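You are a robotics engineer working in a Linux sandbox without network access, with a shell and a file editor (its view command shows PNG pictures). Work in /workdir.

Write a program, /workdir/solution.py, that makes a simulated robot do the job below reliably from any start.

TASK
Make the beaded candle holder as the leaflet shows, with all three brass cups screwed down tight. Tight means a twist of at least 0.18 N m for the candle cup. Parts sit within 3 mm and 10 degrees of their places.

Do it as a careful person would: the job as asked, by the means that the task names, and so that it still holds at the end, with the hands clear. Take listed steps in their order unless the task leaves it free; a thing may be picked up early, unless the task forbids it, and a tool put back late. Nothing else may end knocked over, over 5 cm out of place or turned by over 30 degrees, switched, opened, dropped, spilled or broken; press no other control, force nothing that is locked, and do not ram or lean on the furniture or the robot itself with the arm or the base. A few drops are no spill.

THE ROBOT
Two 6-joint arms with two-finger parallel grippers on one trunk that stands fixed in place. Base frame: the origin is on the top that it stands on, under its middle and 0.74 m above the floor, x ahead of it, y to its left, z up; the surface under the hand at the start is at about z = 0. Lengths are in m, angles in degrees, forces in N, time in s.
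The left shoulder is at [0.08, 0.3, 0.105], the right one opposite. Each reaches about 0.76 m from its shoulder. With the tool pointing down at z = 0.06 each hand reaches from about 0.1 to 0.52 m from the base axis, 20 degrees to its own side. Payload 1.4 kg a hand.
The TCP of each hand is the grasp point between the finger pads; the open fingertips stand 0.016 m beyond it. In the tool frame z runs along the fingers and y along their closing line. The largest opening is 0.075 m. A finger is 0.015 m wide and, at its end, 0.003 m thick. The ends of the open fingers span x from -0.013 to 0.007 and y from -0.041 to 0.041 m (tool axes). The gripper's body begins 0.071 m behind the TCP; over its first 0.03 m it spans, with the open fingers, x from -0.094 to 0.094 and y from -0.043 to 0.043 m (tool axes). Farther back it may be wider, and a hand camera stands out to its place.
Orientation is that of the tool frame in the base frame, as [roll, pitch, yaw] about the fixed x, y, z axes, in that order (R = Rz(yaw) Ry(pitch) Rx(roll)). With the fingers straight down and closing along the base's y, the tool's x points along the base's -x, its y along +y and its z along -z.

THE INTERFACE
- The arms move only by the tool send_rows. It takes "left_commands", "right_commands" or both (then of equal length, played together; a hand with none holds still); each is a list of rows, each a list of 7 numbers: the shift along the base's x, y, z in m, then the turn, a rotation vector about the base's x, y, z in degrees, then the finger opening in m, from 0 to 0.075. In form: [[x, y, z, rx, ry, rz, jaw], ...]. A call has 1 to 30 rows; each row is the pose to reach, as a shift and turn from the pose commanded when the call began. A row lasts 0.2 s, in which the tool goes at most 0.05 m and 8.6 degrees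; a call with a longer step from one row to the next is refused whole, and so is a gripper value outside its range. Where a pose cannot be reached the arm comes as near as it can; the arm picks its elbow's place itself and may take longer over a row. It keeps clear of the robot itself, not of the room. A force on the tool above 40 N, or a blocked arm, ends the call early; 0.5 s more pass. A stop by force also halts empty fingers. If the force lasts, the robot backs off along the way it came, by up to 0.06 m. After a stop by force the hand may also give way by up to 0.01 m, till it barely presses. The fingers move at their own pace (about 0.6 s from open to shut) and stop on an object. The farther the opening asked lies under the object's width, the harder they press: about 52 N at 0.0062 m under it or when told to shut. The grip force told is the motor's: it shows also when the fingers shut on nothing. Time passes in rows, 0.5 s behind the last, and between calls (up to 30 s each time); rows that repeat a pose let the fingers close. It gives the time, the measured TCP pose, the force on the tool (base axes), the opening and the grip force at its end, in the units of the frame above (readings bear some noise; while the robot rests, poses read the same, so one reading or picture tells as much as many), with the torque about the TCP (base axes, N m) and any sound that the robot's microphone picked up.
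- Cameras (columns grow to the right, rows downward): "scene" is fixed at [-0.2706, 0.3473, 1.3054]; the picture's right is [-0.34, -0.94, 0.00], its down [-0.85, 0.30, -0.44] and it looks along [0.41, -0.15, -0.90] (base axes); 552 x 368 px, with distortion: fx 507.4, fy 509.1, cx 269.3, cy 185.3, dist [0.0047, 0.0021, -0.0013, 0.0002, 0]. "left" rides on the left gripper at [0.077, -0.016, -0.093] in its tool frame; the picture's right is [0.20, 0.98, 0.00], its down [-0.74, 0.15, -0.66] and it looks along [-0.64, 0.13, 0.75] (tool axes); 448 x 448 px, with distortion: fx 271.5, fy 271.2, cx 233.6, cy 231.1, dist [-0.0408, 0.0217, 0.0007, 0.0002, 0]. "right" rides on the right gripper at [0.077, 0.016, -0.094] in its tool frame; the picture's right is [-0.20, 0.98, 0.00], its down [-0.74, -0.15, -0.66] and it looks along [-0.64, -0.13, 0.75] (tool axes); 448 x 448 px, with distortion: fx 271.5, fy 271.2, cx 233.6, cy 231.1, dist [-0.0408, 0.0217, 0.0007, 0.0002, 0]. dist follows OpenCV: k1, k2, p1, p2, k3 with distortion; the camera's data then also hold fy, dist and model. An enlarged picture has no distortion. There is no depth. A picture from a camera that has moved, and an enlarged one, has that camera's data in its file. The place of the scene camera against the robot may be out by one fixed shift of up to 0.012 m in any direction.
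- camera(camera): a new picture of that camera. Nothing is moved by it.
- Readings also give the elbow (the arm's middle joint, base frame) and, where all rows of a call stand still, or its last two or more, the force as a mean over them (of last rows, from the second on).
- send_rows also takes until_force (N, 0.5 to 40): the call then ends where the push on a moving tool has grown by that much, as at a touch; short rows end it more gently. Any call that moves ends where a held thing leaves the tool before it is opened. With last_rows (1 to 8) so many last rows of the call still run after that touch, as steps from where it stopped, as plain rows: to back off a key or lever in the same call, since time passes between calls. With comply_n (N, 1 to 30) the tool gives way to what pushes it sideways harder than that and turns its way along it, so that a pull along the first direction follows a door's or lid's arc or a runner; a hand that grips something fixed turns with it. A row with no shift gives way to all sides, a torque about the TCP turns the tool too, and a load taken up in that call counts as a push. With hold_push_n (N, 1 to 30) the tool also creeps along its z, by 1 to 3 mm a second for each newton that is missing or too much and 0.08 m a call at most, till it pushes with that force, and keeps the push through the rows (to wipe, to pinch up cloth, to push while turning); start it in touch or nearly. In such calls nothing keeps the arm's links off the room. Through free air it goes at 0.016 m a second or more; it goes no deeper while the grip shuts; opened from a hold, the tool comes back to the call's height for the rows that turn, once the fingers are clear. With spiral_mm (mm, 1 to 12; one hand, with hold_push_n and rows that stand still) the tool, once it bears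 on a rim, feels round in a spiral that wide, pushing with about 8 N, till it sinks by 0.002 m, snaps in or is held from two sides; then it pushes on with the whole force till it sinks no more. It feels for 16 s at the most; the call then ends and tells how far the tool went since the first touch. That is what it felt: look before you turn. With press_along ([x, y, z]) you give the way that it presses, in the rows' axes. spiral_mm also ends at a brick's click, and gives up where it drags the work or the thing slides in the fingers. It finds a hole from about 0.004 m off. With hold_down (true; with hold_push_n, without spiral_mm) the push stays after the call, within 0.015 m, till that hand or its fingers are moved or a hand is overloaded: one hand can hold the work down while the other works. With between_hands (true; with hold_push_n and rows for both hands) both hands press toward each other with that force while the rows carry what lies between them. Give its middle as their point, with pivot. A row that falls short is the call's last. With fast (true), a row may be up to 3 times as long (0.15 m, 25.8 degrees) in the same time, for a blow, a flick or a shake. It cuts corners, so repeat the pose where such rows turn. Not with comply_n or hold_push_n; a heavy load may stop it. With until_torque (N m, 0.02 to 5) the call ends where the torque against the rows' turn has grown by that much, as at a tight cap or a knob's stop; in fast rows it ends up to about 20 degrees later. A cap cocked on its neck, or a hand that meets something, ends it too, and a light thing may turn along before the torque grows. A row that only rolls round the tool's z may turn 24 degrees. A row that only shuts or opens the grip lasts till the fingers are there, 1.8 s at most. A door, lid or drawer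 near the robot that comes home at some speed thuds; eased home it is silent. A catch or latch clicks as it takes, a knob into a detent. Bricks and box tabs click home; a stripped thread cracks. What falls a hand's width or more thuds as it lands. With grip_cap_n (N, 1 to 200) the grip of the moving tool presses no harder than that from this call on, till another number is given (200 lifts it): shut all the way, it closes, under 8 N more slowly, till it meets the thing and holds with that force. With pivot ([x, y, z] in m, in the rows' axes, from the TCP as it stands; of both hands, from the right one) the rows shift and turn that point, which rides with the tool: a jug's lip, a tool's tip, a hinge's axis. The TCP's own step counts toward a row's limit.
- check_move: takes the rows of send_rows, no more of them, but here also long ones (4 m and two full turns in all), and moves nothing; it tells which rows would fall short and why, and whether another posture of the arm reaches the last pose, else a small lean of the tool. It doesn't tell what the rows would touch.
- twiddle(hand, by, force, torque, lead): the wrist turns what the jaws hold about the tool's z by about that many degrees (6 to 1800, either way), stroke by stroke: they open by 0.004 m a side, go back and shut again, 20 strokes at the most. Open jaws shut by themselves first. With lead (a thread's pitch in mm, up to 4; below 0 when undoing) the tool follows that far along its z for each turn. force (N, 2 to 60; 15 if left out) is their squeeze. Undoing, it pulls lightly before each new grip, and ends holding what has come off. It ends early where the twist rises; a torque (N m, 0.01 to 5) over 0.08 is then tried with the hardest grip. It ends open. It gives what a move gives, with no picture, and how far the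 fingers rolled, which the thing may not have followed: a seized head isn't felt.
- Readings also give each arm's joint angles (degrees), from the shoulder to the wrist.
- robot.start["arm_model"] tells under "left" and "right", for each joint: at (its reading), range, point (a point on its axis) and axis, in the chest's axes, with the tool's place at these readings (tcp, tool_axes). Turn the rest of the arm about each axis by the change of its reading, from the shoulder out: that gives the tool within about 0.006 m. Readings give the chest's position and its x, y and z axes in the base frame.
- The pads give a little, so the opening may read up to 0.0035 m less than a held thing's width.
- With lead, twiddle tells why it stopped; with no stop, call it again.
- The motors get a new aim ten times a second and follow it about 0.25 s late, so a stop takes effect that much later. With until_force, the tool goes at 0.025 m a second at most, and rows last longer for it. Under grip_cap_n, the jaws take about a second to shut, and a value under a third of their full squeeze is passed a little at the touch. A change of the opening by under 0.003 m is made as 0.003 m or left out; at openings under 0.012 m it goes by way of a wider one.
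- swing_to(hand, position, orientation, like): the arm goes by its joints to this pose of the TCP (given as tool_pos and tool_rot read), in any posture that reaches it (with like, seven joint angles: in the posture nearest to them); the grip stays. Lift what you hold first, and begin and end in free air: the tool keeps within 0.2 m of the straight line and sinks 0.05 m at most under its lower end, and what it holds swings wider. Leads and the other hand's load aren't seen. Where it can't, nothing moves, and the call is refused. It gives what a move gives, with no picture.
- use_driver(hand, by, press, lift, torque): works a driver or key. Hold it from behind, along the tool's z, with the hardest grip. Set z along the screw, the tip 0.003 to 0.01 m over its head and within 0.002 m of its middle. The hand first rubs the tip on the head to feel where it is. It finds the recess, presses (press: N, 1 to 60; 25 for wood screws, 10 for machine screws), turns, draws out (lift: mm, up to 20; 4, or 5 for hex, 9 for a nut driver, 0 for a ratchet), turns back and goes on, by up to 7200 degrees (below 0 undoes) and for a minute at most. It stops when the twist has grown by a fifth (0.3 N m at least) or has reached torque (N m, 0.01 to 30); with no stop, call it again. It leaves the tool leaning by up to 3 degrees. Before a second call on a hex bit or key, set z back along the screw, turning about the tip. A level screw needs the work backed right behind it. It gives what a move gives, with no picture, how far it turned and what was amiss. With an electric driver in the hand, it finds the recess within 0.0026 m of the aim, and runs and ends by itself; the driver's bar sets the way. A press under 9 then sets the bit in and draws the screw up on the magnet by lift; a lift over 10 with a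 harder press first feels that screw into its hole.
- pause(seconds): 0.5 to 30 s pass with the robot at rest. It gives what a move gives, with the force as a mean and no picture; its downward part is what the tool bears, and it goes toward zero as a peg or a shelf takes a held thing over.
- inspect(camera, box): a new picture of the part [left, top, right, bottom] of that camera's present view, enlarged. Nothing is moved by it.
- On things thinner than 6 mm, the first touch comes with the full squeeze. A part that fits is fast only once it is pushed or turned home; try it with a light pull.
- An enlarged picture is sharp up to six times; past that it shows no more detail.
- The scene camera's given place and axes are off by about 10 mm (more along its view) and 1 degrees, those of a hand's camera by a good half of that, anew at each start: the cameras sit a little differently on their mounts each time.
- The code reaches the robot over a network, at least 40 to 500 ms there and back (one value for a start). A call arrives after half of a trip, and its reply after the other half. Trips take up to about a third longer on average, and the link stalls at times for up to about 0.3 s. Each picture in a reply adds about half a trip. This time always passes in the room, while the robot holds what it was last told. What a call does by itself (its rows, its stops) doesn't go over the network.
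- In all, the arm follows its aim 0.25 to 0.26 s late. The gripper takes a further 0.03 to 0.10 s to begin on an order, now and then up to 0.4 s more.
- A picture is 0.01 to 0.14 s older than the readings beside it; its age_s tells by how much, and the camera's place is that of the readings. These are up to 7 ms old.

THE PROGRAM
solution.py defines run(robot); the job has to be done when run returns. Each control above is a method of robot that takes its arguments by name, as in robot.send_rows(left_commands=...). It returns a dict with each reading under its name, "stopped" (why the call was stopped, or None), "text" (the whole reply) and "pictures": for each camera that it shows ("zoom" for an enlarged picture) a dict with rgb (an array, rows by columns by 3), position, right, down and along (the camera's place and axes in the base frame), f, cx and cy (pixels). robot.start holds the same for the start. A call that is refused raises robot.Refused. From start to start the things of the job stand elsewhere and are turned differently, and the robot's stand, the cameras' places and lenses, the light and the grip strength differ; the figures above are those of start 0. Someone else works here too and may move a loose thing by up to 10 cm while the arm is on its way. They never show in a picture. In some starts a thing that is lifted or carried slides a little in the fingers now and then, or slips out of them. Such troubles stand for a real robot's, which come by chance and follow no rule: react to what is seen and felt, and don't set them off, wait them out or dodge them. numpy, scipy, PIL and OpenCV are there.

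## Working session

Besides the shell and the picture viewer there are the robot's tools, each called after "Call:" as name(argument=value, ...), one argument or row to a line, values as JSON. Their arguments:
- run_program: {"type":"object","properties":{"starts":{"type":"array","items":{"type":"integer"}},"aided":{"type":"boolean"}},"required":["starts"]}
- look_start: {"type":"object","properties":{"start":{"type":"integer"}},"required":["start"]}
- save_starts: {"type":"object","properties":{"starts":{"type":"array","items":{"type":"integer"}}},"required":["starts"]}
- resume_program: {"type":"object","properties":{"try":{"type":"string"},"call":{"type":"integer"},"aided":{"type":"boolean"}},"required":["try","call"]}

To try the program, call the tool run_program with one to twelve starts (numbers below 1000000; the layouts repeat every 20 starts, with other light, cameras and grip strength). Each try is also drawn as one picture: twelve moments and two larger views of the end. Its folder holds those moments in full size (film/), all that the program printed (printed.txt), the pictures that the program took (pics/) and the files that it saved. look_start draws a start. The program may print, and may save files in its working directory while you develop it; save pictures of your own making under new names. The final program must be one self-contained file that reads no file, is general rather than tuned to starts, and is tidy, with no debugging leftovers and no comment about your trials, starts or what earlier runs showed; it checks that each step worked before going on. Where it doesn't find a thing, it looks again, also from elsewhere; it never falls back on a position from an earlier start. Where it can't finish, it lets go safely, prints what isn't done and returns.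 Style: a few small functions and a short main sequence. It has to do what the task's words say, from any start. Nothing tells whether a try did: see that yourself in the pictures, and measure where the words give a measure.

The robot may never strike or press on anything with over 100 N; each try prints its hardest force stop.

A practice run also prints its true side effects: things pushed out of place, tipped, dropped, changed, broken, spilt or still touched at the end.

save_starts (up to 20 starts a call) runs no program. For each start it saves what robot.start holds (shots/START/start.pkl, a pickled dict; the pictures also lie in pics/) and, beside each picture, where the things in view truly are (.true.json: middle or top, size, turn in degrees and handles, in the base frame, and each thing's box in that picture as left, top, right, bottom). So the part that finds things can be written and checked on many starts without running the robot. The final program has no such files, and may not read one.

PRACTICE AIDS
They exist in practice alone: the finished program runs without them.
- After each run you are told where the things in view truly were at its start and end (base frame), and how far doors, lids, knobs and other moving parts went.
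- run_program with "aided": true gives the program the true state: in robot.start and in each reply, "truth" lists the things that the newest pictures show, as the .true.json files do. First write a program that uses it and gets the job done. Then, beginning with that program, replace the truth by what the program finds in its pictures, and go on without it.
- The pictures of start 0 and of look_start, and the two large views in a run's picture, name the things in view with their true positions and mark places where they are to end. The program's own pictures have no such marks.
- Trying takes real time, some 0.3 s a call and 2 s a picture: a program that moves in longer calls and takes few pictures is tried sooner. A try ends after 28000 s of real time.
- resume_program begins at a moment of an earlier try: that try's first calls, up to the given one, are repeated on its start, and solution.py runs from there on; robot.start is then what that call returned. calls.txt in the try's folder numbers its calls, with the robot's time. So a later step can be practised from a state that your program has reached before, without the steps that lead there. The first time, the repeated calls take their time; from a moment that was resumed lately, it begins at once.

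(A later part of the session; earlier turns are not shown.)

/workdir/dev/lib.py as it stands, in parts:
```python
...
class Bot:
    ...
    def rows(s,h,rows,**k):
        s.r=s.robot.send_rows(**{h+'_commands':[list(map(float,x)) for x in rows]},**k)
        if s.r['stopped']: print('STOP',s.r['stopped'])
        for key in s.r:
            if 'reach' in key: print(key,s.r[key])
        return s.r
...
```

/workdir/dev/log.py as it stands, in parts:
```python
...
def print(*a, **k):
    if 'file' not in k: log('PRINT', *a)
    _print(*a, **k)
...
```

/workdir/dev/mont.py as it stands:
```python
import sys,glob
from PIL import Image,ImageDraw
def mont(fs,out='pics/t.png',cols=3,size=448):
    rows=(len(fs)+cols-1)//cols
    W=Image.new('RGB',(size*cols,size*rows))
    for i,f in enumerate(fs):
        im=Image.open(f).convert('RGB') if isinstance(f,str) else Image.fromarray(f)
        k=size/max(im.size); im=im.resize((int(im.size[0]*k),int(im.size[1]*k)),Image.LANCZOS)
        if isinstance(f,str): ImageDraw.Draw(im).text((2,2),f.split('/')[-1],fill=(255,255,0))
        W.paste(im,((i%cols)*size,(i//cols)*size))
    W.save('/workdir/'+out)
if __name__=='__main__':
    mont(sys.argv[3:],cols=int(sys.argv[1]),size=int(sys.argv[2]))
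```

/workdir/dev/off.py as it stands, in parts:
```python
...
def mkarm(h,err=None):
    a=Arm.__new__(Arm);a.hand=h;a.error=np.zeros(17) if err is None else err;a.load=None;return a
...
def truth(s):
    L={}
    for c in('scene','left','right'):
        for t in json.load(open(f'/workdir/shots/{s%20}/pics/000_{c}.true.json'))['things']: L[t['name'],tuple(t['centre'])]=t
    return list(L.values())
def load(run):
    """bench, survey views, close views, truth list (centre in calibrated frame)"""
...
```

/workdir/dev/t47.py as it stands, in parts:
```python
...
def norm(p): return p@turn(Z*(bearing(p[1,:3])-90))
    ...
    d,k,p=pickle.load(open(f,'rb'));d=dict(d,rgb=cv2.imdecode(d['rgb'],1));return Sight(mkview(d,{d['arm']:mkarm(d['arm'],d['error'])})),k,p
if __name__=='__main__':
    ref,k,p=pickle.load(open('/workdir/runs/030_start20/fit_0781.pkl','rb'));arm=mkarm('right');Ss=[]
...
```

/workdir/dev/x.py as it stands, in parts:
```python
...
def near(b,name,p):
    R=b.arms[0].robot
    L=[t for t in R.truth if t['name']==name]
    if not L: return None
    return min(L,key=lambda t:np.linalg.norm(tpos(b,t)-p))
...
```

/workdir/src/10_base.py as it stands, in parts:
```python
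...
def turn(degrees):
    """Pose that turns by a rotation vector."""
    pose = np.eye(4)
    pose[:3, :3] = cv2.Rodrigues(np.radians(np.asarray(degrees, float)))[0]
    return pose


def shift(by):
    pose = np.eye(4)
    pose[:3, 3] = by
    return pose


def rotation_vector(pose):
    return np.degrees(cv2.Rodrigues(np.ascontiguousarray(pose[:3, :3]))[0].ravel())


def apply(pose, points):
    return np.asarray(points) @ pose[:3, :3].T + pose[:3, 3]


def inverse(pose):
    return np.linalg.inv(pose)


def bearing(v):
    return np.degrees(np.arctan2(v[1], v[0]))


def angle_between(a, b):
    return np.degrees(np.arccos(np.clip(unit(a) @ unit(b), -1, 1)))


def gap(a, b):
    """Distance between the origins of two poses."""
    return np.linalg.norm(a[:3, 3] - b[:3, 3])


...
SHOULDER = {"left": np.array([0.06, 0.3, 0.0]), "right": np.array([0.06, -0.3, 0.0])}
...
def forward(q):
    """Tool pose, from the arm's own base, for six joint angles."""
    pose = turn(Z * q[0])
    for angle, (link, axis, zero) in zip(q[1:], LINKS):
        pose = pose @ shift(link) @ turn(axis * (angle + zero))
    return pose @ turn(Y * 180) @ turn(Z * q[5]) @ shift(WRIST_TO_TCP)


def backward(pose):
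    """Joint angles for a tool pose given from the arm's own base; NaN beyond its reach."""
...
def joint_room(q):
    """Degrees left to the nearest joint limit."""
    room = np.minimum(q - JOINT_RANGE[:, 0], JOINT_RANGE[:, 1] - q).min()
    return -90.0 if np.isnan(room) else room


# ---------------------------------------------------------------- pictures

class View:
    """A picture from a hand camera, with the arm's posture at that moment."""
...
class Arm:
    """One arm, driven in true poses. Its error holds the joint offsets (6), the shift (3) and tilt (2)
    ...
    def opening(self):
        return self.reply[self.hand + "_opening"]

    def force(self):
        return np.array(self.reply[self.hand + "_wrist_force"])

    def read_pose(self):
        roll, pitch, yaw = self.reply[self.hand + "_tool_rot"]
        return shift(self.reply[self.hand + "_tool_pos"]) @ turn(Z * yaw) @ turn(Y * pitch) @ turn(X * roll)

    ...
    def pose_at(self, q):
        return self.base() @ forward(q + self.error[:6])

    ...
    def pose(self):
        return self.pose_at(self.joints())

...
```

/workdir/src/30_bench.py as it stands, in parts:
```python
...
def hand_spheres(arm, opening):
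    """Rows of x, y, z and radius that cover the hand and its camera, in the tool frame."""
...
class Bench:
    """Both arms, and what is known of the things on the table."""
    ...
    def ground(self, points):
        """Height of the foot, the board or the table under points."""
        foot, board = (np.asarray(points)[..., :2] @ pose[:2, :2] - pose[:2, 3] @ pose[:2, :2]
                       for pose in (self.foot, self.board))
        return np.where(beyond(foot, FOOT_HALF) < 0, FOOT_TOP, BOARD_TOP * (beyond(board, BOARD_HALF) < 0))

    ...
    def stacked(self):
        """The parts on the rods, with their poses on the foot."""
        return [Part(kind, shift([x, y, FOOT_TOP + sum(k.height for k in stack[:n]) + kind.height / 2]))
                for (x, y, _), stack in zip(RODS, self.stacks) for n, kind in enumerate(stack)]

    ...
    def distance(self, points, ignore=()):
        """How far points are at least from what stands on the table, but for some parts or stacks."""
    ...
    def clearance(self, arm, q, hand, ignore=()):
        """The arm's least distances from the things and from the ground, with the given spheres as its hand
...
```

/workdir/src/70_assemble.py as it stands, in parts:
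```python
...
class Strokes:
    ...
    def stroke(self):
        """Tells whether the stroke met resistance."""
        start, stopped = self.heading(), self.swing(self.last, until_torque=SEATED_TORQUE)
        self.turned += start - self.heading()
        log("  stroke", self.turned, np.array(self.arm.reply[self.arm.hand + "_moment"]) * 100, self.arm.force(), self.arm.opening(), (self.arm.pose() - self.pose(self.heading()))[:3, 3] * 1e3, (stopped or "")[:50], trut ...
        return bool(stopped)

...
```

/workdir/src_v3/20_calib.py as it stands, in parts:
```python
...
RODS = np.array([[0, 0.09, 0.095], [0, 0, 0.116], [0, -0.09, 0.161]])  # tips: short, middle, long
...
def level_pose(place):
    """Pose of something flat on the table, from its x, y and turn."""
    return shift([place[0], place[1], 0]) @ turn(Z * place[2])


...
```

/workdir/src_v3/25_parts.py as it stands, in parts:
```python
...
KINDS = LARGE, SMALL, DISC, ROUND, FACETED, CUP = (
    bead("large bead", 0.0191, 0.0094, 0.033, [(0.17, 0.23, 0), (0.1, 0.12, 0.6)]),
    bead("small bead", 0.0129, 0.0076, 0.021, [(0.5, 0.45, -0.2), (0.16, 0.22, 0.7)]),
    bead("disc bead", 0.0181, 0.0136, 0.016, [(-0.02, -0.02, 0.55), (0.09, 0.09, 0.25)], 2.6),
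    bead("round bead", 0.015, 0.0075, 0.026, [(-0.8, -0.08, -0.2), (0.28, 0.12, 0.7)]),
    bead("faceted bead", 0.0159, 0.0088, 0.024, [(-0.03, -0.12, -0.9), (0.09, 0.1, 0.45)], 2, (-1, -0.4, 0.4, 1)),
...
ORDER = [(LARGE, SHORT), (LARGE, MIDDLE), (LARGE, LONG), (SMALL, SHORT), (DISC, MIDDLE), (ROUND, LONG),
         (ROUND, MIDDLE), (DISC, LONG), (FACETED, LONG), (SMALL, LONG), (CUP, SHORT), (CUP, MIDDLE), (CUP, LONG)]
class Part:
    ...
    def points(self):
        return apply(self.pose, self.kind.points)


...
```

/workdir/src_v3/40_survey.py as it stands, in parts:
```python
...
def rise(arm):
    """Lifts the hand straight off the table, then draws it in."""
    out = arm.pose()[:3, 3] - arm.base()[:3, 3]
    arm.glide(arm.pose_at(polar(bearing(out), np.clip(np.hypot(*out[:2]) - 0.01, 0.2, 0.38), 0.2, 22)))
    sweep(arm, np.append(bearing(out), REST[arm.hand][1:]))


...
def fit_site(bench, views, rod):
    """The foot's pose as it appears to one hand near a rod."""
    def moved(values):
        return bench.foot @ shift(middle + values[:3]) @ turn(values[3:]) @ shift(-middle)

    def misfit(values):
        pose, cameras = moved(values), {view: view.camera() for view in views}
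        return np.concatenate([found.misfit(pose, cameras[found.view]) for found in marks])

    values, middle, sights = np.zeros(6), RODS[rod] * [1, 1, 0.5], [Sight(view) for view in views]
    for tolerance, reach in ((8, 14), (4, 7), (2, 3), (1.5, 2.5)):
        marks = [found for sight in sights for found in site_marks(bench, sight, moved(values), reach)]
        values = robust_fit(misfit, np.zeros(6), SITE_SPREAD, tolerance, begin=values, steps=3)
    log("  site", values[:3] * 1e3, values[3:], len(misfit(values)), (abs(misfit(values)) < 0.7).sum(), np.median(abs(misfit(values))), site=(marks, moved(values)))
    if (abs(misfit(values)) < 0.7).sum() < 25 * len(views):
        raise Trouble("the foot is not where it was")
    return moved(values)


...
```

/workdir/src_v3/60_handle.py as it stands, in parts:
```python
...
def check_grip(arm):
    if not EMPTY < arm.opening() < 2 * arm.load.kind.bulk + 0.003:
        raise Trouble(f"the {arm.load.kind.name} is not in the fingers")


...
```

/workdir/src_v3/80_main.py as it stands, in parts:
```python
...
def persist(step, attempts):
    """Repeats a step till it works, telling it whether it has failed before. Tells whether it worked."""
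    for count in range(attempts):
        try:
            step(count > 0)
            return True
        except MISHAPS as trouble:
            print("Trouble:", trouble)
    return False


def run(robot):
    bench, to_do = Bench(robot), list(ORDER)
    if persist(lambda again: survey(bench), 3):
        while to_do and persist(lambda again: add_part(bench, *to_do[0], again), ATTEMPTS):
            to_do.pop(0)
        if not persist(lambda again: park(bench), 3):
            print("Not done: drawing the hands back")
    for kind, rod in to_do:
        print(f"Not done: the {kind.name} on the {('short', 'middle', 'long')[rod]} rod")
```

```bash
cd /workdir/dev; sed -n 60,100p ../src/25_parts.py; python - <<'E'
from off import *
import glob
for s in (4,5,11):
    for t in truth(s): print(s,{k:v for k,v in t.items() if k!='box'})
fs=sorted(glob.glob('/workdir/runs/03[78]_*/state_*.pkl'))
seen=set()
for f in fs:
    r=f.split('/')[-2]
    if r in seen: continue
    seen.add(r); d,_=pickle.load(open(f,'rb'))
    print(r,d['arms'][0]['error'][:9],d['arms'][1]['error'][:9],d['foot'][:2,3],d['leaflet'][:2,3],bearing(d['leaflet'][:3,0]))
E
```

```text
    """A turn that takes the z axis to the given one."""
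    return turn(Z * bearing(axis)) @ turn(Y * angle_between(Z, axis))


def loop_marks(points, pixels, spacing):
    """Evenly spaced points along a closed convex line in a picture, with its outward normals."""
    closed = np.vstack([np.hstack([points, pixels])] * 2)[:len(points) + 1]
    way = np.append(0, np.cumsum(np.linalg.norm(np.diff(closed[:, 3:], axis=0), axis=1)))
    stops = np.arange(spacing / 2, way[-1], spacing)
    leg = np.searchsorted(way, stops) - 1
    step = closed[leg + 1] - closed[leg]
    marks = closed[leg] + step * ((stops - way[leg]) / (way[leg + 1] - way[leg]))[:, None]
    normals = unit(step[:, :2:-1] * [1, -1])
    return marks[:, :3], normals * np.sign(((marks[:, 3:] - pixels.mean(0)) * normals).sum(1))[:, None]


def crossing(tensors, normals):
    """By how much the picture changes more along each normal than across it."""
    xx, xy, yy = np.moveaxis(tensors, -1, 0)
    nx, ny = normals[:, :1], normals[:, 1:]
    along = np.maximum(xx * nx * nx + 2 * xy * nx * ny + yy * ny * ny, 0)
    return np.sqrt(along) - np.sqrt(np.maximum(xx + yy - along, 0))


REACHES = (0.004, 0.0025, 0.002, 0.0015, 0.001, 0.0006)  # within which edges are sought as a fit goes on


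class Sight:
    """A picture made ready for fitting parts to its edges. Poses are given in the tool's frame."""

    def __init__(self, view):
        self.view, self.mount = view, view.mount()
        rgb = blur(view.rgb, 0.9)
        gx, gy = (cv2.Sobel(rgb, cv2.CV_32F, *order) / 8 / (blur(rgb, 4) + 15) for order in ((1, 0), (0, 1)))
        self.tensor = np.dstack([(gx * gx).mean(2), (gx * gy).mean(2), (gy * gy).mean(2)])
        self.coarse = blur(self.tensor, view.focal[0] / 400)

    def pixels(self, pose, points):
        return self.view.project(apply(pose, points), self.mount)

    def scale(self, pose):
4 {'name': 'large bead', 'centre': [0.194, -0.063, 0.017], 'size': [0.038, 0.036, 0.033], 'yaw': -128.0, 'tilt': 0, 'foot_top_z': [0.0, 0.033]}
4 {'name': 'small bead', 'centre': [0.449, 0.27, 0.023], 'size': [0.026, 0.024, 0.021], 'yaw': -137.0, 'tilt': 0, 'foot_top_z': [0.012, 0.033]}
4 {'name': 'large bead', 'centre': [0.332, 0.53, 0.018], 'size': [0.038, 0.036, 0.033], 'yaw': 24.0, 'tilt': 61, 'foot_top_z': [-0.012, 0.049]}
4 {'name': 'disc bead', 'centre': [0.261, 0.222, 0.02], 'size': [0.036, 0.034, 0.016], 'yaw': 133.0, 'tilt': 0, 'foot_top_z': [0.012, 0.028]}
4 {'name': 'round bead', 'centre': [0.171, 0.275, 0.013], 'size': [0.03, 0.029, 0.026], 'yaw': 72.0, 'tilt': 0, 'foot_top_z': [0.0, 0.026]}
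4 {'name': 'large bead', 'centre': [0.357, -0.226, 0.017], 'size': [0.038, 0.036, 0.033], 'yaw': -143.0, 'tilt': 0, 'foot_top_z': [0.0, 0.033]}
4 {'name': 'round bead', 'centre': [0.2, -0.196, 0.013], 'size': [0.03, 0.029, 0.026], 'yaw': -85.0, 'tilt': 0, 'foot_top_z': [0.0, 0.026]}
4 {'name': 'disc bead', 'centre': [0.238, 0.476, 0.008], 'size': [0.036, 0.034, 0.016], 'yaw': -31.0, 'tilt': 0, 'foot_top_z': [0.0, 0.016]}
4 {'name': 'faceted bead', 'centre': [0.341, 0.393, 0.024], 'size': [0.03, 0.029, 0.024], 'yaw': 162.0, 'tilt': 0, 'foot_top_z': [0.012, 0.036]}
4 {'name': 'small bead', 'centre': [0.374, -0.025, 0.023], 'size': [0.026, 0.024, 0.021], 'yaw': 78.0, 'tilt': 0, 'foot_top_z': [0.012, 0.033]}
4 {'name': 'candle cup', 'centre': [0.412, 0.414, 0.03], 'size': [0.043, 0.043, 0.036], 'yaw': 77.0, 'tilt': 0, 'foot_top_z': [0.012, 0.048]}
4 {'name': 'candle cup', 'centre': [0.249, 0.307, 0.03], 'size': [0.043, 0.043, 0.036], 'yaw': 15.0, 'tilt': 0, 'foot_top_z': [0.012, 0.048]}
4 {'name': 'candle cup', 'centre': [0.207, 0.051, 0.02], 'size': [0.043, 0.043, 0.036], 'yaw': 158.0, 'tilt': 49, 'foot_top_z': [-0.012, 0.051]}
4 {'name': 'slate foot', 'centre': [0.355, 0.135, 0.086], 'size': [0.26, 0.075, 0.149], 'yaw': -90.0, 'tilt': 0, 'foot_top_z': [0.012, 0.161]}
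4 {'name': 'candle board', 'centre': [0.355, 0.135, 0.006], 'size': [0.62, 0.26, 0.012], 'yaw': -90.0, 'tilt': 0, 'foot_top_z': [0.0, 0.012]}
4 {'name': 'candle holder leaflet', 'centre': [0.613, 0.093, 0.133], 'size': [0.42, 0.193, 0.265], 'yaw': -86.0, 'tilt': 0, 'foot_top_z': [0.0, 0.265]}
5 {'name': 'large bead', 'centre': [0.405, -0.046, 0.029], 'size': [0.038, 0.036, 0.033], 'yaw': -61.0, 'tilt': 0, 'foot_top_z': [0.012, 0.045]}
5 {'name': 'small bead', 'centre': [0.254, 0.084, 0.023], 'size': [0.026, 0.024, 0.021], 'yaw': 144.0, 'tilt': 0, 'foot_top_z': [0.012, 0.033]}
5 {'name': 'large bead', 'centre': [0.176, 0.317, 0.017], 'size': [0.038, 0.036, 0.033], 'yaw': 155.0, 'tilt': 0, 'foot_top_z': [0.0, 0.033]}
5 {'name': 'disc bead', 'centre': [0.375, -0.168, 0.02], 'size': [0.036, 0.034, 0.016], 'yaw': 120.0, 'tilt': 0, 'foot_top_z': [0.012, 0.028]}
5 {'name': 'round bead', 'centre': [0.44, 0.493, 0.013], 'size': [0.03, 0.029, 0.026], 'yaw': -70.0, 'tilt': 180, 'foot_top_z': [0.0, 0.026]}
5 {'name': 'large bead', 'centre': [0.193, -0.071, 0.017], 'size': [0.038, 0.036, 0.033], 'yaw': 99.0, 'tilt': 0, 'foot_top_z': [0.0, 0.033]}
5 {'name': 'round bead', 'centre': [0.457, -0.164, 0.025], 'size': [0.03, 0.029, 0.026], 'yaw': -79.0, 'tilt': 0, 'foot_top_z': [0.012, 0.038]}
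5 {'name': 'disc bead', 'centre': [0.438, 0.258, 0.02], 'size': [0.036, 0.034, 0.016], 'yaw': -107.0, 'tilt': 0, 'foot_top_z': [0.012, 0.028]}
5 {'name': 'faceted bead', 'centre': [0.212, 0.138, 0.015], 'size': [0.03, 0.029, 0.024], 'yaw': -31.0, 'tilt': 56, 'foot_top_z': [-0.008, 0.037]}
5 {'name': 'small bead', 'centre': [0.439, -0.229, 0.011], 'size': [0.026, 0.024, 0.021], 'yaw': 54.0, 'tilt': 0, 'foot_top_z': [0.0, 0.021]}
5 {'name': 'candle cup', 'centre': [0.29, 0.323, 0.03], 'size': [0.043, 0.043, 0.036], 'yaw': 53.0, 'tilt': 0, 'foot_top_z': [0.012, 0.048]}
5 {'name': 'candle cup', 'centre': [0.182, 0.387, 0.018], 'size': [0.043, 0.043, 0.036], 'yaw': -115.0, 'tilt': 0, 'foot_top_z': [0.0, 0.036]}
5 {'name': 'slate foot', 'centre': [0.355, 0.135, 0.086], 'size': [0.26, 0.075, 0.149], 'yaw': -90.0, 'tilt': 0, 'foot_top_z': [0.012, 0.161]}
5 {'name': 'candle board', 'centre': [0.355, 0.135, 0.006], 'size': [0.62, 0.26, 0.012], 'yaw': -90.0, 'tilt': 0, 'foot_top_z': [0.0, 0.012]}
5 {'name': 'candle holder leaflet', 'centre': [0.615, 0.167, 0.133], 'size': [0.42, 0.193, 0.265], 'yaw': -90.0, 'tilt': 0, 'foot_top_z': [0.0, 0.265]}
5 {'name': 'polish bottle', 'centre': [0.245, -0.51, 0.041], 'size': [0.03, 0.03, 0.082], 'yaw': -90.0, 'tilt': 0, 'foot_top_z': [0.0, 0.082]}
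11 {'name': 'large bead', 'centre': [0.543, -0.196, 0.018], 'size': [0.038, 0.036, 0.033], 'yaw': -32.0, 'tilt': 96, 'foot_top_z': [-0.009, 0.045]}
11 {'name': 'small bead', 'centre': [0.185, 0.344, 0.012], 'size': [0.026, 0.024, 0.021], 'yaw': -42.0, 'tilt': 74, 'foot_top_z': [-0.006, 0.03]}
11 {'name': 'large bead', 'centre': [0.274, 0.288, 0.029], 'size': [0.038, 0.036, 0.033], 'yaw': 122.0, 'tilt': 0, 'foot_top_z': [0.012, 0.045]}
11 {'name': 'disc bead', 'centre': [0.381, -0.196, 0.008], 'size': [0.036, 0.034, 0.016], 'yaw': 46.0, 'tilt': 0, 'foot_top_z': [0.0, 0.016]}
11 {'name': 'round bead', 'centre': [0.438, 0.417, 0.025], 'size': [0.03, 0.029, 0.026], 'yaw': -67.0, 'tilt': 0, 'foot_top_z': [0.012, 0.038]}
11 {'name': 'large bead', 'centre': [0.399, -0.049, 0.029], 'size': [0.038, 0.036, 0.033], 'yaw': -89.0, 'tilt': 0, 'foot_top_z': [0.012, 0.045]}
11 {'name': 'disc bead', 'centre': [0.457, 0.242, 0.02], 'size': [0.036, 0.034, 0.016], 'yaw': -45.0, 'tilt': 0, 'foot_top_z': [0.012, 0.028]}
11 {'name': 'faceted bead', 'centre': [0.183, 0.227, 0.012], 'size': [0.03, 0.029, 0.024], 'yaw': -17.0, 'tilt': 0, 'foot_top_z': [0.0, 0.024]}
11 {'name': 'small bead', 'centre': [0.467, -0.031, 0.023], 'size': [0.026, 0.024, 0.021], 'yaw': 140.0, 'tilt': 0, 'foot_top_z': [0.012, 0.033]}
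11 {'name': 'candle cup', 'centre': [0.335, 0.437, 0.03], 'size': [0.043, 0.043, 0.036], 'yaw': -5.0, 'tilt': 0, 'foot_top_z': [0.012, 0.048]}
11 {'name': 'candle cup', 'centre': [0.326, -0.112, 0.03], 'size': [0.043, 0.043, 0.036], 'yaw': -107.0, 'tilt': 0, 'foot_top_z': [0.012, 0.048]}
11 {'name': 'candle cup', 'centre': [0.253, -0.168, 0.03], 'size': [0.043, 0.043, 0.036], 'yaw': -29.0, 'tilt': 0, 'foot_top_z': [0.012, 0.048]}
11 {'name': 'slate foot', 'centre': [0.355, 0.135, 0.086], 'size': [0.26, 0.075, 0.149], 'yaw': -90.0, 'tilt': 0, 'foot_top_z': [0.012, 0.161]}
11 {'name': 'candle board', 'centre': [0.355, 0.135, 0.006], 'size': [0.62, 0.26, 0.012], 'yaw': -90.0, 'tilt': 0, 'foot_top_z': [0.0, 0.012]}
11 {'name': 'candle holder leaflet', 'centre': [0.614, 0.149, 0.133], 'size': [0.42, 0.193, 0.265], 'yaw': -91.0, 'tilt': 0, 'foot_top_z': [0.0, 0.265]}
11 {'name': 'polish bottle', 'centre': [0.245, -0.51, 0.041], 'size': [0.03, 0.03, 0.082], 'yaw': -90.0, 'tilt': 0, 'foot_top_z': [0.0, 0.082]}
037_start60 [ 0.4511  0.0405 -0.0043 -0.9356 -2.4656 -1.8624  0.002   0.004  -0.0008] [-0.3944  0.6462 -0.4235 -0.9124  0.8543 -0.9046 -0.0019 -0.0037  0.0006] [0.3084 0.1831] [0.476 0.23 ] -4.0
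037_start61 [-0.3682  0.4702 -0.1103  0.7367  2.5458  3.4194 -0.0017 -0.0007 -0.0052] [ 0.3308 -0.0575 -0.2181  1.3758  0.5511  0.5434  0.0023  0.0001  0.0002] [0.3491 0.1401] [0.518 0.158] -2.0
037_start62 [-0.2343  0.244  -0.4241  1.2703  2.6597 -0.5929  0.0026  0.0003 -0.0028] [ 0.2486  0.2264 -0.5502 -1.3221  1.0648  0.8081 -0.0026 -0.0017  0.0044] [0.3551 0.1403] [0.524 0.154] -2.0
037_start65 [ 0.0519 -0.0493 -0.0599 -0.8727 -0.343  -1.3589 -0.0056  0.0017 -0.0012] [-0.1626  0.522   0.3755  1.5944  0.366  -0.5961  0.0055 -0.0015  0.0013] [0.3519 0.135 ] [0.518 0.172] 0.0
037_start66 [-0.2092  0.5492 -0.3412  1.192   0.1554  7.6792 -0.0049 -0.0009 -0.0035] [ 0.118   0.3392 -0.6723  4.4662 -0.3558 -1.3377  0.0049  0.0017 -0.0019] [0.2937 0.2378] [0.478 0.29 ] 0.0
037_start70 [-0.076   0.5365 -0.4887 -0.6113  1.4909  0.7371  0.0037  0.0002  0.0005] [ 0.1796  0.6487 -0.4535 -3.3437  0.0212  1.2041 -0.0044 -0.0003  0.0046] [0.3634 0.1386] [0.518 0.106] 0.0
037_start71 [-0.0587  0.3278 -0.1112  3.4696  0.8883  0.1605  0.003   0.0028 -0.0049] [ 0.0702  0.6034  0.159   1.978   0.905   3.1727 -0.0015 -0.0035  0.0009] [0.343  0.1401] [0.508 0.16 ] 0.0
037_start72 [ 0.2998  0.6695  0.3235  4.9577 -1.0126  0.3525  0.0158  0.0034 -0.0036] [ 0.086   0.5572 -0.8591 -1.9753  0.6562  0.2832 -0.0138 -0.0052  0.0013] [0.2989 0.0835] [0.462 0.154] 0.0
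038_start101 [-0.368   0.428   0.0764  0.5696  2.5726  2.8053 -0.0016 -0.0002 -0.0047] [ 0.3406  0.2076 -0.4321  1.3457  0.5481  1.1457  0.0017 -0.0005  0.0009] [0.3495 0.1401] [0.52 0.16] -4.0
038_start105 [-0.0839 -0.1302  0.005  -0.9246 -0.3034 -1.1521 -0.0058  0.0029 -0.0027] [-0.0787  0.65    0.2092  1.6275  0.4219 -0.8979  0.0061 -0.0033  0.002 ] [0.3527 0.1351] [0.52  0.172] 0.0
038_start111 [-0.1209  0.3805 -0.2391  3.5496  0.9156  0.0437  0.0028  0.0022 -0.0049] [ 0.1615  0.8066 -0.0259  2.1116  0.8878  3.2857 -0.0011 -0.0046  0.0007] [0.3435 0.139 ] [0.51  0.158] 0.0
038_start69 [ 0.289   0.5634 -0.735   1.0005  0.1138 -2.8899  0.0021  0.003  -0.0013] [-0.2879  0.6515 -0.5192 -0.7497  2.407  -1.0261 -0.0015 -0.0037  0.0024] [0.3555 0.0375] [0.522 0.024] 2.0
038_start76 [-0.3342  0.5008  0.0608 -0.026   0.5373  2.1113  0.0031  0.0001 -0.0019] [ 0.4421  0.7279 -0.3793 -0.4258 -2.0209  2.364  -0.0031 -0.0004  0.0025] [0.3052 0.1857] [0.484 0.218] 0.0
038_start78 [ 0.0352  0.4307 -0.509   2.0735 -1.4557 -1.9701  0.0097  0.0012 -0.0035] [ 0.2103  0.0324  0.2838 -1.9693 -2.2788 -0.6632 -0.0089 -0.001   0.0038] [0.3556 0.1312] [0.522 0.118] -4.0
```

```bash
cd /workdir/dev; cat > mock.py <<'E'
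"""kinematic fuzz: python mock.py FIRST LAST MODE [v]   MODE: 0 = layouts, no troubles; 1 = layouts + troubles; 2 = random layouts + troubles"""
import os; os.environ['OMP_NUM_THREADS']=os.environ['OPENBLAS_NUM_THREADS']='1'
from off import *
import collections, traceback
from scipy.spatial.transform import Rotation as Rot
cv2.setNumThreads(1)
K={k.name:k for k in KINDS}
VERB=sys.argv[4:]==['v']
def tilt_of(p): return angle_between(p[:3,2],Z)
def log(*a,**k):
    if VERB and a and a[0] in('STEP','pick','stand','SEEN'): print_(W.n,*[np.round(x,1) if isinstance(x,(np.ndarray,float)) else x for x in a])
print_=print
def print(*a):
    W.events.append(' '.join(map(str,a)))
    if VERB: print_(W.n,'**',*a, where())
def where(): 
    e=sys.exc_info()[2]
    return '>'.join(f.name for f in traceback.extract_tb(e)[2:]) if e else ''
def rest_on(kind,xy,tilt,az):
    R=turn(Z*az)@turn(Y*tilt); z=W.bench.ground(np.array([*xy,0]))-apply(R,kind.points)[:,2].min()
    return shift([*xy,z])@R
def random_tilt(kind,rng):
    if kind is CUP: return rng.choice([0,50,50,110]) if W.wild else rng.choice([0,50])
    if kind is DISC: return rng.choice([0,0,0,90])
    return rng.choice([0,rng.uniform(45,135)])
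class World:
    class Refused(Exception): pass
    def __init__(s,seed,mode):
        global W; W=s; s.rng=rng=np.random.default_rng(seed); s.mode=mode; s.n=0; s.events=[]; s.worst=(1,None); s.wild=mode>2
        T=truth(seed); f=[t for t in T if t['name']=='slate foot'][0]['centre']; lf=[t for t in T if t['name']=='candle holder leaflet'][0]
        if mode>1: f=[rng.choice([.305,.355]),rng.choice([.035,.085,.135,.185,.235])]
        f=np.array(f[:2])+rng.normal(0,.004,2)
        b=s.bench=Bench.__new__(Bench); b.foot=level_pose([*f,0]); b.board=b.foot.copy(); b.loose=[]; b.stacks=[[],[],[]]
        b.leaflet=level_pose([f[0]+.167,f[1]+rng.uniform(-.05,.05),rng.uniform(-4,4)])
        b.arms=[mkarm(h,rng.normal(0,1,17)*[.3,.4,.4,2.2,1.5,2.5,.005,.003,.003,0,0,0,0,0,0,0,0]) for h in SHOULDER]
        s.arm=dict(zip(SHOULDER,b.arms))
        want=[k for k,_ in ORDER]
        if mode<2:
            for t in T:
                if t['name'] in K and K[t['name']] in want:
                    k=K[t['name']]; want.remove(k); b.loose.append(Part(k,rest_on(k,t['centre'][:2],t['tilt'],rng.uniform(0,360))))
        for k in want: s.drop(k,None,0,tilt=random_tilt(k,rng) if rng.random()<.35 else 0,apart=.02)
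        s.q={'left':np.array([-.4,25.2,75.2,80.5,0,0]),'right':np.array([11.9,25.2,74.1,81.9,0,-11.9])}
        s.jaw={h:.075 for h in SHOULDER}; s.held={h:None for h in SHOULDER}; s.turned=0; s.tight=[]
        s.start=s.reading()
    def drop(s,kind,near,spread,tilt=None,apart=.003):
        b=s.bench
        for i in range(2000):
            xy=near[:2]+s.rng.uniform(-1,1,2)*spread*(1+i/50) if near is not None else s.rng.uniform([.11,-.29],[.55,.58])
            p=np.array([*xy,0.]); p[2]=b.ground(p)
            if b.distance(p[None]+Z*.015)[0]>kind.bulk+apart and p[2]<.02 and .11<p[0]<.56 and -.3<p[1]<.6 and np.hypot(*xy)>.15: break
        b.loose.append(Part(kind,rest_on(kind,xy,random_tilt(kind,s.rng) if tilt is None else tilt,s.rng.uniform(0,360)))); return b.loose[-1]
    def tool(s,h): return s.arm[h].pose_at(s.q[h])
    def reading(s,stopped=None):
        r={'stopped':stopped,'text':'','pictures':{'left':None,'right':None}}
        for h in SHOULDER:
            p=shift(SHOULDER[h])@forward(s.q[h])
            r.update({h+'_tool_pos':p[:3,3],h+'_tool_rot':Rot.from_matrix(p[:3,:3]).as_euler('xyz',degrees=True),h+'_opening':s.jaw[h],h+'_wrist_force':[0,0,0],h+'_moment':[0,0,.5*(s.turned>=300 and s.held[h] is not None)]})
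        return r
    def on_rod(s,h):
        if s.held[h]:
            p=s.tool(h)@s.held[h].pose
            for r,tip in enumerate(apply(s.bench.foot,RODS)):
                if np.hypot(*(p[:2,3]-tip[:2]))<.007 and p[2,3]-s.held[h].kind.height/2<tip[2]: return r
    def send_rows(s,left_commands=None,right_commands=None,**o):
        s.n+=1; h='left' if left_commands else 'right'; rows=np.array(left_commands or right_commands); b=s.bench; rng=s.rng
        if s.n>6000: raise SystemExit('endless')
        o0=shift(SHOULDER[h])@forward(s.q[h]); last=o0; stopped=None
        stop_at=rng.integers(len(rows)) if s.mode and rng.random()<.006 and abs(rows[:,:3]).max()>0 and s.on_rod(h) is None else -1
        for n,row in enumerate(rows):
            p=turn(row[3:6])@o0; p[:3,3]=o0[:3,3]+row[:3]
            if gap(p,last)>.05 or np.linalg.norm(rotation_vector(p@inverse(last)))>8.6: raise s.Refused('long step')
            last=p; q=backward(shift(-SHOULDER[h])@p)
            if joint_room(q)<-1.0: s.events.append(f'LIMIT {h} {q.round(0)} '+'>'.join(f.name for f in traceback.extract_stack()[-6:-3]))
            if joint_room(q)<-3: break
            if s.held[h] and s.held[h].kind is CUP and s.on_rod(h) is not None:
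                s.turned+=-rotation_vector(s.arm[h].pose_at(q)@inverse(s.tool(h)))[2]
                if s.turned>=300 and 'until_torque' in o: stopped='torque'; s.q[h]=q; break
            s.q[h]=q
            if n%3==0: s.check(h)
            if n==stop_at: stopped='mock stop'; break
        jaw=rows[-1,6]
        if s.held[h] and jaw>0: s.release(h)
        if jaw==0 and not s.held[h] and s.jaw[h]>0: s.grab(h)
        if not s.held[h]: s.jaw[h]=jaw
        elif s.mode and s.on_rod(h) is None and abs(rows[:,:3]).max()>.03:
            u=rng.random()
            if u<.015: s.drop(s.held[h].kind,s.tool(h)[:3,3],.06); s.held[h]=None; s.jaw[h]=0; stopped='left the fingers'
            elif u<.06: s.held[h].pose=shift(rng.normal(0,.002,3)*[1,0,1])@s.held[h].pose@turn(Y*rng.normal(0,10))
        if s.mode and abs(rows[:,:3]).max()>.1 and rng.random()<.03 and b.loose:
            p=b.loose.pop(rng.integers(len(b.loose))); s.drop(p.kind,p.pose[:3,3],.07,apart=.01)
        return s.reading(stopped)
    def check(s,h):
        b=s.bench; arm=s.arm[h]; t=s.tool(h)[:3,3]
        ign=[p for p in b.loose if np.linalg.norm(p.pose[:3,3]-t)<.035]+[r for r,tip in enumerate(apply(b.foot,RODS)) if np.hypot(*(tip-t)[:2])<.03]
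        hand=hand_spheres(arm,s.jaw[h]); c=b.clearance(arm,s.q[h],hand,ign)[0]
        if c<s.worst[0]: s.worst=(c,s.n,'>'.join(f.name for f in traceback.extract_stack()[-8:-4]))
    def grab(s,h):
        b=s.bench; t=s.tool(h); at=apply(t,Z*.008)
        for p in b.loose:
            if np.linalg.norm(p.pose[:3,3]-at)<.022:
                b.loose.remove(p); s.held[h]=Part(p.kind,inverse(t)@p.pose); s.turned=0
                s.jaw[h]=p.kind.grip_width-.002 if abs(s.held[h].pose[1,2])<.4 else np.ptp(s.held[h].points()[:,1])-.002; return
        for r,tip in enumerate(apply(b.foot,RODS)):
            if b.stacks[r][-1:]==[CUP] and np.linalg.norm(tip+Z*.02-at)<.02:
                b.stacks[r].pop(); s.held[h]=Part(CUP,inverse(t)@shift(tip+Z*.01)); s.jaw[h]=CUP.grip_width-.002
    def release(s,h):
        r=s.on_rod(h); k=s.held[h].kind; p=s.tool(h)@s.held[h].pose; s.held[h]=None
        if r is not None: s.bench.stacks[r].append(k)
        else:
            t=tilt_of(p); t=min(t,180-t) if k is not CUP else t
            if t<25: s.bench.loose.append(Part(k,rest_on(k,p[:2,3],0,0)))
            else: s.drop(k,p[:3,3],.01)
View.__init__=lambda *a:None
Arm.look=lambda a:None
def fingertip_marks(arm): return []
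def spot_foot(v,*a): return np.array([*W.bench.foot[:2,3],0])
def calibrate(arms,*a):
    for a,b in zip(arms,W.bench.arms): a.error=b.error.copy()
    return W.bench.foot,W.bench.board,3000,.3
def spot_leaflet(*a): return W.bench.leaflet
def spot_parts(bench,views): return [(.5,p.kind,np.array([*p.pose[:2,3],bench.ground(p.pose[:3,3])])+W.rng.normal(0,.003,3)*[1,1,0]) for p in W.bench.loose]
def fit_site(*a): return W.bench.foot
def find_part(arm,kind,point,span,turns):
    for p in W.bench.loose+[Part(p.kind,W.bench.foot@p.pose) for p in W.bench.stacked()]:
        if p.kind is kind and np.linalg.norm(p.pose[:3,3]-point)<span+.004: return p.pose
def look_at_load(arm):
    check_grip(arm); kind,pose=arm.load.kind,W.held[arm.hand].pose
    if kind is not CUP and pose[:3, 2] @ [-0.3, 0, -1] < 0: pose = pose @ turn(X * 180)
    arm.load = Part(kind, pose @ turn(Z * (bearing(pose[1, :3]) - 90))); W.held[arm.hand].pose=arm.load.pose
if __name__=='__main__':
    for seed in range(int(sys.argv[1]),int(sys.argv[2])+1):
        t0=time.time(); w=World(seed,int(sys.argv[3]))
        try: run(w)
        except (Exception,SystemExit) as e: w.events.append('CRASH '+traceback.format_exc()[-400:])
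        ok=[[k for k,r in ORDER if r==n] for n in range(3)]==w.bench.stacks
        c=collections.Counter(e.replace('Trouble: ','') for e in w.events if 'mock stop' not in e and 'not where it was' not in e and 'left the fingers' not in e and 'Not done' not in e)
        print_(seed,'ok' if ok else 'FAIL',w.n,f'{time.time()-t0:.0f}s',len(w.events),np.round(w.worst[0]*1e3),w.worst[1:] if w.worst[0]<0 else '',dict(c),flush=True)
E
python mock.py 4 4 0 v
```

```text
4 FAIL 14 0s 1 28.0  {'CRASH ^^^^^^^^\n  File "/workdir/src/10_base.py", line 251, in close_up\n    wide, mount = self.wide_view, self.wide_view.mount()\n                                  ~~~~~~~~~~~~~~~~~~~~^^\n  File "/workdir/src/10_base.py", line 140, in mount\n    return shift(self.arm.error[11:14]) @ self.given_mount @ turn(self.arm.error[14:17])\n                 ^^^^^^^^\nAttributeError: \'View\' object has no attribute \'arm\'\n': 1}
```

```bash
cd /workdir/dev; sed -i 's/^from off import \*$/exec(open("\/workdir\/dev\/off.py").read())/' mock.py; python mock.py 4 4 0 v
```

```text
31 STEP large bead 0
35 pick large bead left [332. 530.  19.] 52.2 0.0 41.4 25.1
43 stand [260. 400.  30.] 0.1
47 pick large bead left [259.8 400.4  28.5] 52.2 0.0 25.0 4.3
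62 SEEN large bead 0 [0. 0. 0.]
62 STEP large bead 1
65 pick large bead right [194.  -63.   16.5] 52.2 0.0 30.0 18.3
80 SEEN large bead 1 [0. 0. 0.]
80 STEP large bead 2
83 pick large bead right [ 357.  -226.    16.5] 52.2 0.0 25.0 2.2
98 SEEN large bead 2 [0. 0. 0.]
98 STEP small bead 0
101 pick small bead left [449.  270.   22.5] 39.8 -0.0 25.0 6.8
116 SEEN small bead 0 [0. 0. 0.]
116 STEP disc bead 1
118 pick disc bead left [238. 476.   8.] 50.2 0.0 25.0 2.7
133 SEEN disc bead 1 [0. 0. 0.]
133 STEP round bead 2
136 pick round bead right [ 200. -196.   13.] 44.0 0.0 25.0 25.4
151 SEEN round bead 2 [0. 0. 0.]
151 STEP round bead 1
154 pick round bead left [171. 275.  13.] 44.0 0.0 0.0 43.8
162 stand [320.  320.   26.5] 0.0
166 pick round bead left [320.  320.5  25. ] 44.0 0.0 25.0 3.5
181 SEEN round bead 1 [0. 0. 0.]
181 STEP disc bead 2
183 pick disc bead left [261. 222.  20.] 50.2 0.0 25.0 20.4
198 SEEN disc bead 2 [0. 0. 0.]
198 STEP faceted bead 2
200 pick faceted bead left [341. 393.  24.] 45.8 0.0 25.0 2.2
215 SEEN faceted bead 2 [0. 0. 0.]
215 STEP small bead 2
218 pick small bead right [374.  -25.   22.5] 39.8 -0.0 40.0 56.7
234 SEEN small bead 2 [0. 0. 0.]
234 STEP candle cup 0
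237 pick candle cup left [412. 414.  30.] 41.6 0.0 25.0 1.0
282 SEEN candle cup 0 [0. 0. 0.]
282 STEP candle cup 1
286 pick candle cup left [207.   51.   21.7] 41.6 -2.0 9.0 32.8
335 SEEN candle cup 1 [0. 0. 0.]
335 STEP candle cup 2
337 pick candle cup left [249. 307.  30.] 41.6 0.0 40.0 27.8
384 SEEN candle cup 2 [0. 0. 0.]
4 ok 388 18s 0 0.0  {}
```

```bash
cd /workdir/dev; (timeout 570 python mock.py 0 19 0 > /tmp/m0.txt &) ; timeout 570 python mock.py 20 39 1 > /tmp/m1.txt; cut -c1-420 /tmp/m0.txt /tmp/m1.txt
```

```text
0 ok 369 22s 0 -2.0 (317, 'fetch>pick_up>take>glide') {}
1 ok 373 18s 0 0.0  {}
2 ok 372 19s 0 0.0  {}
3 ok 347 15s 0 0.0  {}
4 ok 388 19s 0 0.0  {}
5 ok 385 22s 0 -0.0 (238, 'fetch>pick_up>take>glide') {}
20 ok 463 28s 2 -5.0 (3, '<lambda>>survey>rise>glide') {'the candle cup is not in the fingers': 1}
21 ok 508 22s 3 0.0  {}
22 ok 384 19s 1 0.0  {}
23 ok 384 18s 0 0.0  {}
24 ok 509 23s 3 0.0  {'the candle cup is not in the fingers': 1, 'the candle cup does not go onto the rod': 1}
25 ok 460 21s 1 -2.0 (350, 'fetch>pick_up>take>glide') {}Traceback (most recent call last):
  File "/workdir/dev/mock.py", line 133, in <module>
    t0=time.time(); w=World(seed,int(sys.argv[3]))
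                      ~~~~~^^^^^^^^^^^^^^^^^^^^^^^
  File "/workdir/dev/mock.py", line 30, in __init__
    T=truth(seed); f=[t for t in T if t['name']=='slate foot'][0]['centre']; lf=[t for t in T if t['name']=='candle holder leaflet'][0]
                                                                                ~~~~~~~~~~~~~~~~~~~~~~~~~~~~~~~~~~~~~~~~~~~~~~~~~~~~^^^
IndexError: list index out of range
Traceback (most recent call last):
  File "/workdir/dev/mock.py", line 133, in <module>
    t0=time.time(); w=World(seed,int(sys.argv[3]))
                      ~~~~~^^^^^^^^^^^^^^^^^^^^^^^
  File "/workdir/dev/mock.py", line 30, in __init__
    T=truth(seed); f=[t for t in T if t['name']=='slate foot'][0]['centre']; lf=[t for t in T if t['name']=='candle holder leaflet'][0]
                                                                                ~~~~~~~~~~~~~~~~~~~~~~~~~~~~~~~~~~~~~~~~~~~~~~~~~~~~^^^
IndexError: list index out of range
```

```bash
cd /workdir/dev; sed -i "s/; lf=\[t for t in T if t\['name'\]=='candle holder leaflet'\]\[0\]//" mock.py; (timeout 570 python mock.py 6 19 0 > /tmp/m0.txt; timeout 250 python mock.py 100 107 2 > /tmp/m2.txt) & timeout 570 python mock.py 26 45 1 > /tmp/m1.txt; wait; cat /tmp/m0.txt /tmp/m1.txt /tmp/m2.txt | cut -c1-420
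```

```text
6 ok 356 15s 0 -31.0 (3, '<lambda>>survey>rise>glide') {}
7 ok 395 23s 0 0.0  {}
8 ok 361 19s 0 -3.0 (3, '<lambda>>survey>rise>glide') {}
9 ok 358 19s 0 0.0  {}
10 ok 385 19s 0 0.0  {}
11 ok 382 17s 0 0.0  {}
12 ok 370 19s 0 0.0  {}
13 ok 408 20s 0 -0.0 (359, 'fetch>pick_up>take>glide') {}
14 ok 363 17s 0 -1.0 (320, 'fetch>pick_up>take>glide') {}
15 ok 379 29s 0 0.0  {}
16 ok 369 22s 0 -2.0 (3, '<lambda>>survey>rise>glide') {}
17 ok 369 15s 0 0.0  {}
18 ok 378 19s 0 0.0  {}
19 ok 363 17s 0 0.0  {}
26 ok 345 15s 1 -19.0 (3, '<lambda>>survey>rise>glide') {}
27 ok 577 29s 4 0.0  {'the round bead is not in the fingers': 1}
28 ok 419 21s 1 -2.0 (3, '<lambda>>survey>rise>glide') {'the candle cup is not in the fingers': 1}
29 ok 543 27s 4 0.0  {}
30 ok 481 22s 2 0.0  {}
31 ok 496 20s 4 0.0  {'the small bead is not in the fingers': 1}
32 ok 467 22s 3 -1.0 (263, 'fetch>pick_up>take>glide') {}
33 ok 450 23s 1 -1.0 (245, 'fetch>pick_up>take>glide') {}
34 ok 384 18s 0 -0.0 (336, 'fetch>pick_up>take>glide') {}
35 ok 599 36s 5 -1.0 (221, 'add_part>fetch>pick_up>take') {'the large bead is not in the fingers': 1}
36 ok 419 25s 2 -3.0 (3, '<lambda>>survey>rise>glide') {}
37 ok 447 24s 1 -5.0 (153, 'fetch>stand_down>lower>glide') {'the disc bead is not in the fingers': 1}
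38 ok 467 24s 2 0.0  {'the large bead is not in the fingers': 1, 'the disc bead is not in the fingers': 1}
39 ok 421 22s 2 1.0  {}
40 ok 493 32s 2 -5.0 (3, '<lambda>>survey>rise>glide') {'the candle cup is not in the fingers': 1}
41 ok 403 23s 1 0.0  {}
42 ok 455 31s 1 0.0  {}
43 ok 393 19s 1 0.0  {}
44 ok 586 35s 5 -1.0 (433, 'fetch>pick_up>take>glide') {'the candle cup does not go onto the rod': 1}
45 ok 646 38s 7 -1.0 (536, 'fetch>pick_up>take>glide') {'the large bead is not in the fingers': 1}
100 ok 361 20s 0 -18.0 (3, '<lambda>>survey>rise>glide') {}
101 ok 431 28s 1 -40.0 (3, '<lambda>>survey>rise>glide') {}
102 ok 427 22s 1 -2.0 (371, 'fetch>pick_up>take>glide') {}
103 ok 415 25s 1 0.0  {}
104 ok 409 25s 1 -5.0 (3, '<lambda>>survey>rise>glide') {}
105 ok 550 29s 6 -3.0 (3, '<lambda>>survey>rise>glide') {}
106 ok 432 21s 1 -12.0 (3, '<lambda>>survey>rise>glide') {}
107 ok 481 28s 2 -8.0 (3, '<lambda>>survey>rise>glide') {}
```

```bash
cd /workdir/dev; python - <<'E'
import re
s=open('mock.py').read()
s=s.replace("""        s.jaw={h:.075""","""        st=pickle.load(open(f'/workdir/shots/{seed%20}/start.pkl','rb'))
        for h in SHOULDER:
            a=mkarm(h); a.reply=st; s.q[h]=backward(shift(-SHOULDER[h])@a.read_pose())
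        s.jaw={h:.075""")
s=s.replace("if c<s.worst[0]:","if c<s.worst[0] and (s.mode<2 or s.n>4):")
open('mock.py','w').write(s)
E
cat > t54.py <<'E'
import sys; sys.argv=['x']
exec(open('/workdir/dev/mock.py').read().split("if __name__")[0])
for seed in range(20):
    w=World(seed,0); b=Bench(w); out=[]
    for a in b.arms:
        w.worst=(1,None); p=a.pose()[:3,3]; rise(a); out+=[p.round(3),round(w.worst[0]*1e3)]
    print_(seed,*out,w.bench.foot[:2,3])
E
python t54.py; nohup python mock.py 200 330 2 > /tmp/m2.txt 2>&1 &
nohup python mock.py 400 530 3 > /tmp/m3.txt 2>&1 &
```

```text
0 [0.396 0.298 0.119] 55 [ 0.387 -0.222  0.124] 4 [0.3055 0.1845]
1 [0.397 0.297 0.124] 38 [ 0.388 -0.222  0.122] 47 [0.3564 0.1383]
2 [0.397 0.298 0.117] 42 [ 0.387 -0.222  0.122] 51 [0.3558 0.1329]
3 [0.396 0.297 0.116] 43 [ 0.387 -0.222  0.122] 65 [0.3632 0.1248]
4 [0.397 0.297 0.117] 40 [ 0.387 -0.222  0.122] 47 [0.3524 0.1343]
5 [0.397 0.297 0.117] 49 [ 0.387 -0.221  0.122] 57 [0.3518 0.1297]
6 [0.397 0.297 0.125] 53 [ 0.306 -0.297  0.122] 36 [0.3092 0.2421]
7 [0.396 0.297 0.117] 57 [ 0.386 -0.222  0.123] 43 [0.305  0.1362]
8 [0.397 0.297 0.125] 57 [ 0.386 -0.222  0.124] 2 [0.298  0.1797]
9 [0.397 0.297 0.117] 63 [ 0.396 -0.297  0.122] 63 [0.3518 0.036 ]
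10 [0.396 0.297 0.122] 35 [ 0.384 -0.223  0.126] 50 [0.3506 0.1321]
11 [0.398 0.298 0.113] 47 [ 0.387 -0.221  0.122] 41 [0.3551 0.1404]
12 [0.397 0.297 0.105] 46 [ 0.393 -0.297  0.124] 21 [0.305  0.0892]
13 [0.291 0.436 0.094] 46 [ 0.386 -0.222  0.123] 59 [0.3623 0.1227]
14 [0.398 0.297 0.117] 48 [ 0.388 -0.222  0.122] 58 [0.3578 0.1311]
15 [0.397 0.297 0.112] 56 [ 0.398 -0.297  0.121] 23 [0.2993 0.0813]
16 [0.397 0.298 0.125] 66 [ 0.387 -0.222  0.124] 1 [0.3026 0.1875]
17 [0.393 0.297 0.118] 30 [ 0.388 -0.222  0.122] 44 [0.3594 0.1364]
18 [0.397 0.297 0.116] 50 [ 0.387 -0.222  0.122] 54 [0.3533 0.1305]
19 [0.397 0.298 0.116] 34 [ 0.387 -0.222  0.122] 1 [0.3535 0.189 ]
```

```bash
cd /workdir; python dev/ends.py 040; cat dev/ends.py; cat dev/sum.py
```

```text
"""ends.py RUN: for each try the last wide hand picture in which the short and middle stacks are in view"""
import glob,sys,json,re,numpy as np
from PIL import Image, ImageDraw
ds=sorted(glob.glob(f'/workdir/runs/{sys.argv[1]}_start*'))
W=Image.new('RGB',(400*4,400*3))
for i,d in enumerate(ds):
    lay=int(d.split('start')[1])%20
    T=json.load(open(glob.glob(f'/workdir/shots/{lay}/pics/*scene.true.json')[0])); T=T if isinstance(T,list) else T['things']
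    f=[t for t in T if t['name'] in('slate foot','candle board')][0]['centre']
    fs=sorted([x for x in glob.glob(d+'/pics/*.json') if 'zoom' not in x and 'scene' not in x], key=lambda f:int(f.split('/')[-1].split('_')[0]))
    for x in fs[::-1]:
        c=json.load(open(x)); R=np.array([c['right'],c['down'],c['along']])
        P=(np.array([[f[0],f[1]+.09,.05],[f[0],f[1]+.09,.11],[f[0],f[1],.05],[f[0],f[1],.125]])-c['position'])@R.T
        u=P[:,:2]/P[:,2:]*c['f']+[c['cx'],c['cy']]
        if (P[:,2]>0).all() and (u>10).all() and (u<438).all() and P[:,2].max()<.32: break
    im=Image.open(x[:-4]+'png').convert('RGB').rotate(180).resize((400,400)); ImageDraw.Draw(im).text((4,4),x[14:],fill=(255,255,0))
    W.paste(im,(i%4*400,i//4*400))
W.save('/workdir/pics/t.png')
import sys,glob,re
for d in sorted(sum((glob.glob(f'/workdir/runs/{a}*') for a in sys.argv[1:]),[]),key=lambda d:(d.split('/')[-1][:3],int(d.split('start')[1]))):
    try: L=open(d+'/log.txt').read().split('\n')
    except FileNotFoundError: print(d,'no log');continue
    out=[];turn=''
    for l in L:
        w=l.split()
        if len(w)<2: continue
        if w[1]=='calibrated': out.append('cal '+' '.join(w[2:]))
        elif w[1]=='STEP': out.append('\n  %s %s%s:'%(w[0],w[3][:3] if w[2]=='candle' else w[2][:3],w[-1]) if w[2]=='candle' or not any('\n' in o for o in out) else '| %s%s:'%(w[2][:3],w[-1]))
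        elif w[1]=='pick': out.append(w[4][0].upper()+'%.0f'%float(w[-2]))
        elif w[1]=='aligned':
            m=re.search(r'TRUE \[(\S+) (\S+) (\S+)\] (\d+)',l); out.append('a%.0f,%.0f/%s'%(float(m[1]),float(m[2]),m[4]) if m else 'a')
        elif w[1]=='stand': out.append('stand')
        elif w[1]=='PRINT': out.append('<<%s %s>>'%(w[0],' '.join(w[3:] if w[2]=='Trouble:' else w[2:])[:110]))
        elif w[1]=='stroke':
            turn=w[2]
            if 'stopped' in l: out.append('stop@%.0f'%float(turn))
        elif w[1]=='twists':
            v=[float(x) for x in re.search(r'\[(.*?)\]',l)[1].split()]
            out.append('f%.0f±%.0f'%(sorted(v)[len(v)//2],(max(v)-min(v))/2) if w[2]=='inf' else 't['+' '.join('%.0f'%x for x in v)+']')
        elif w[1]=='SEEN': out.append('h%.1f'%float(w[-1].strip('[]')))
        elif w[1]=='END': out.append('\n  END %s calls %s s'%(w[0],w[2]))
        elif w[1] in('left','right') or 'sound' in l or 'heard' in l: out.append('{%s}'%l[:120])
    print(d.split('/')[-1],*out)
```

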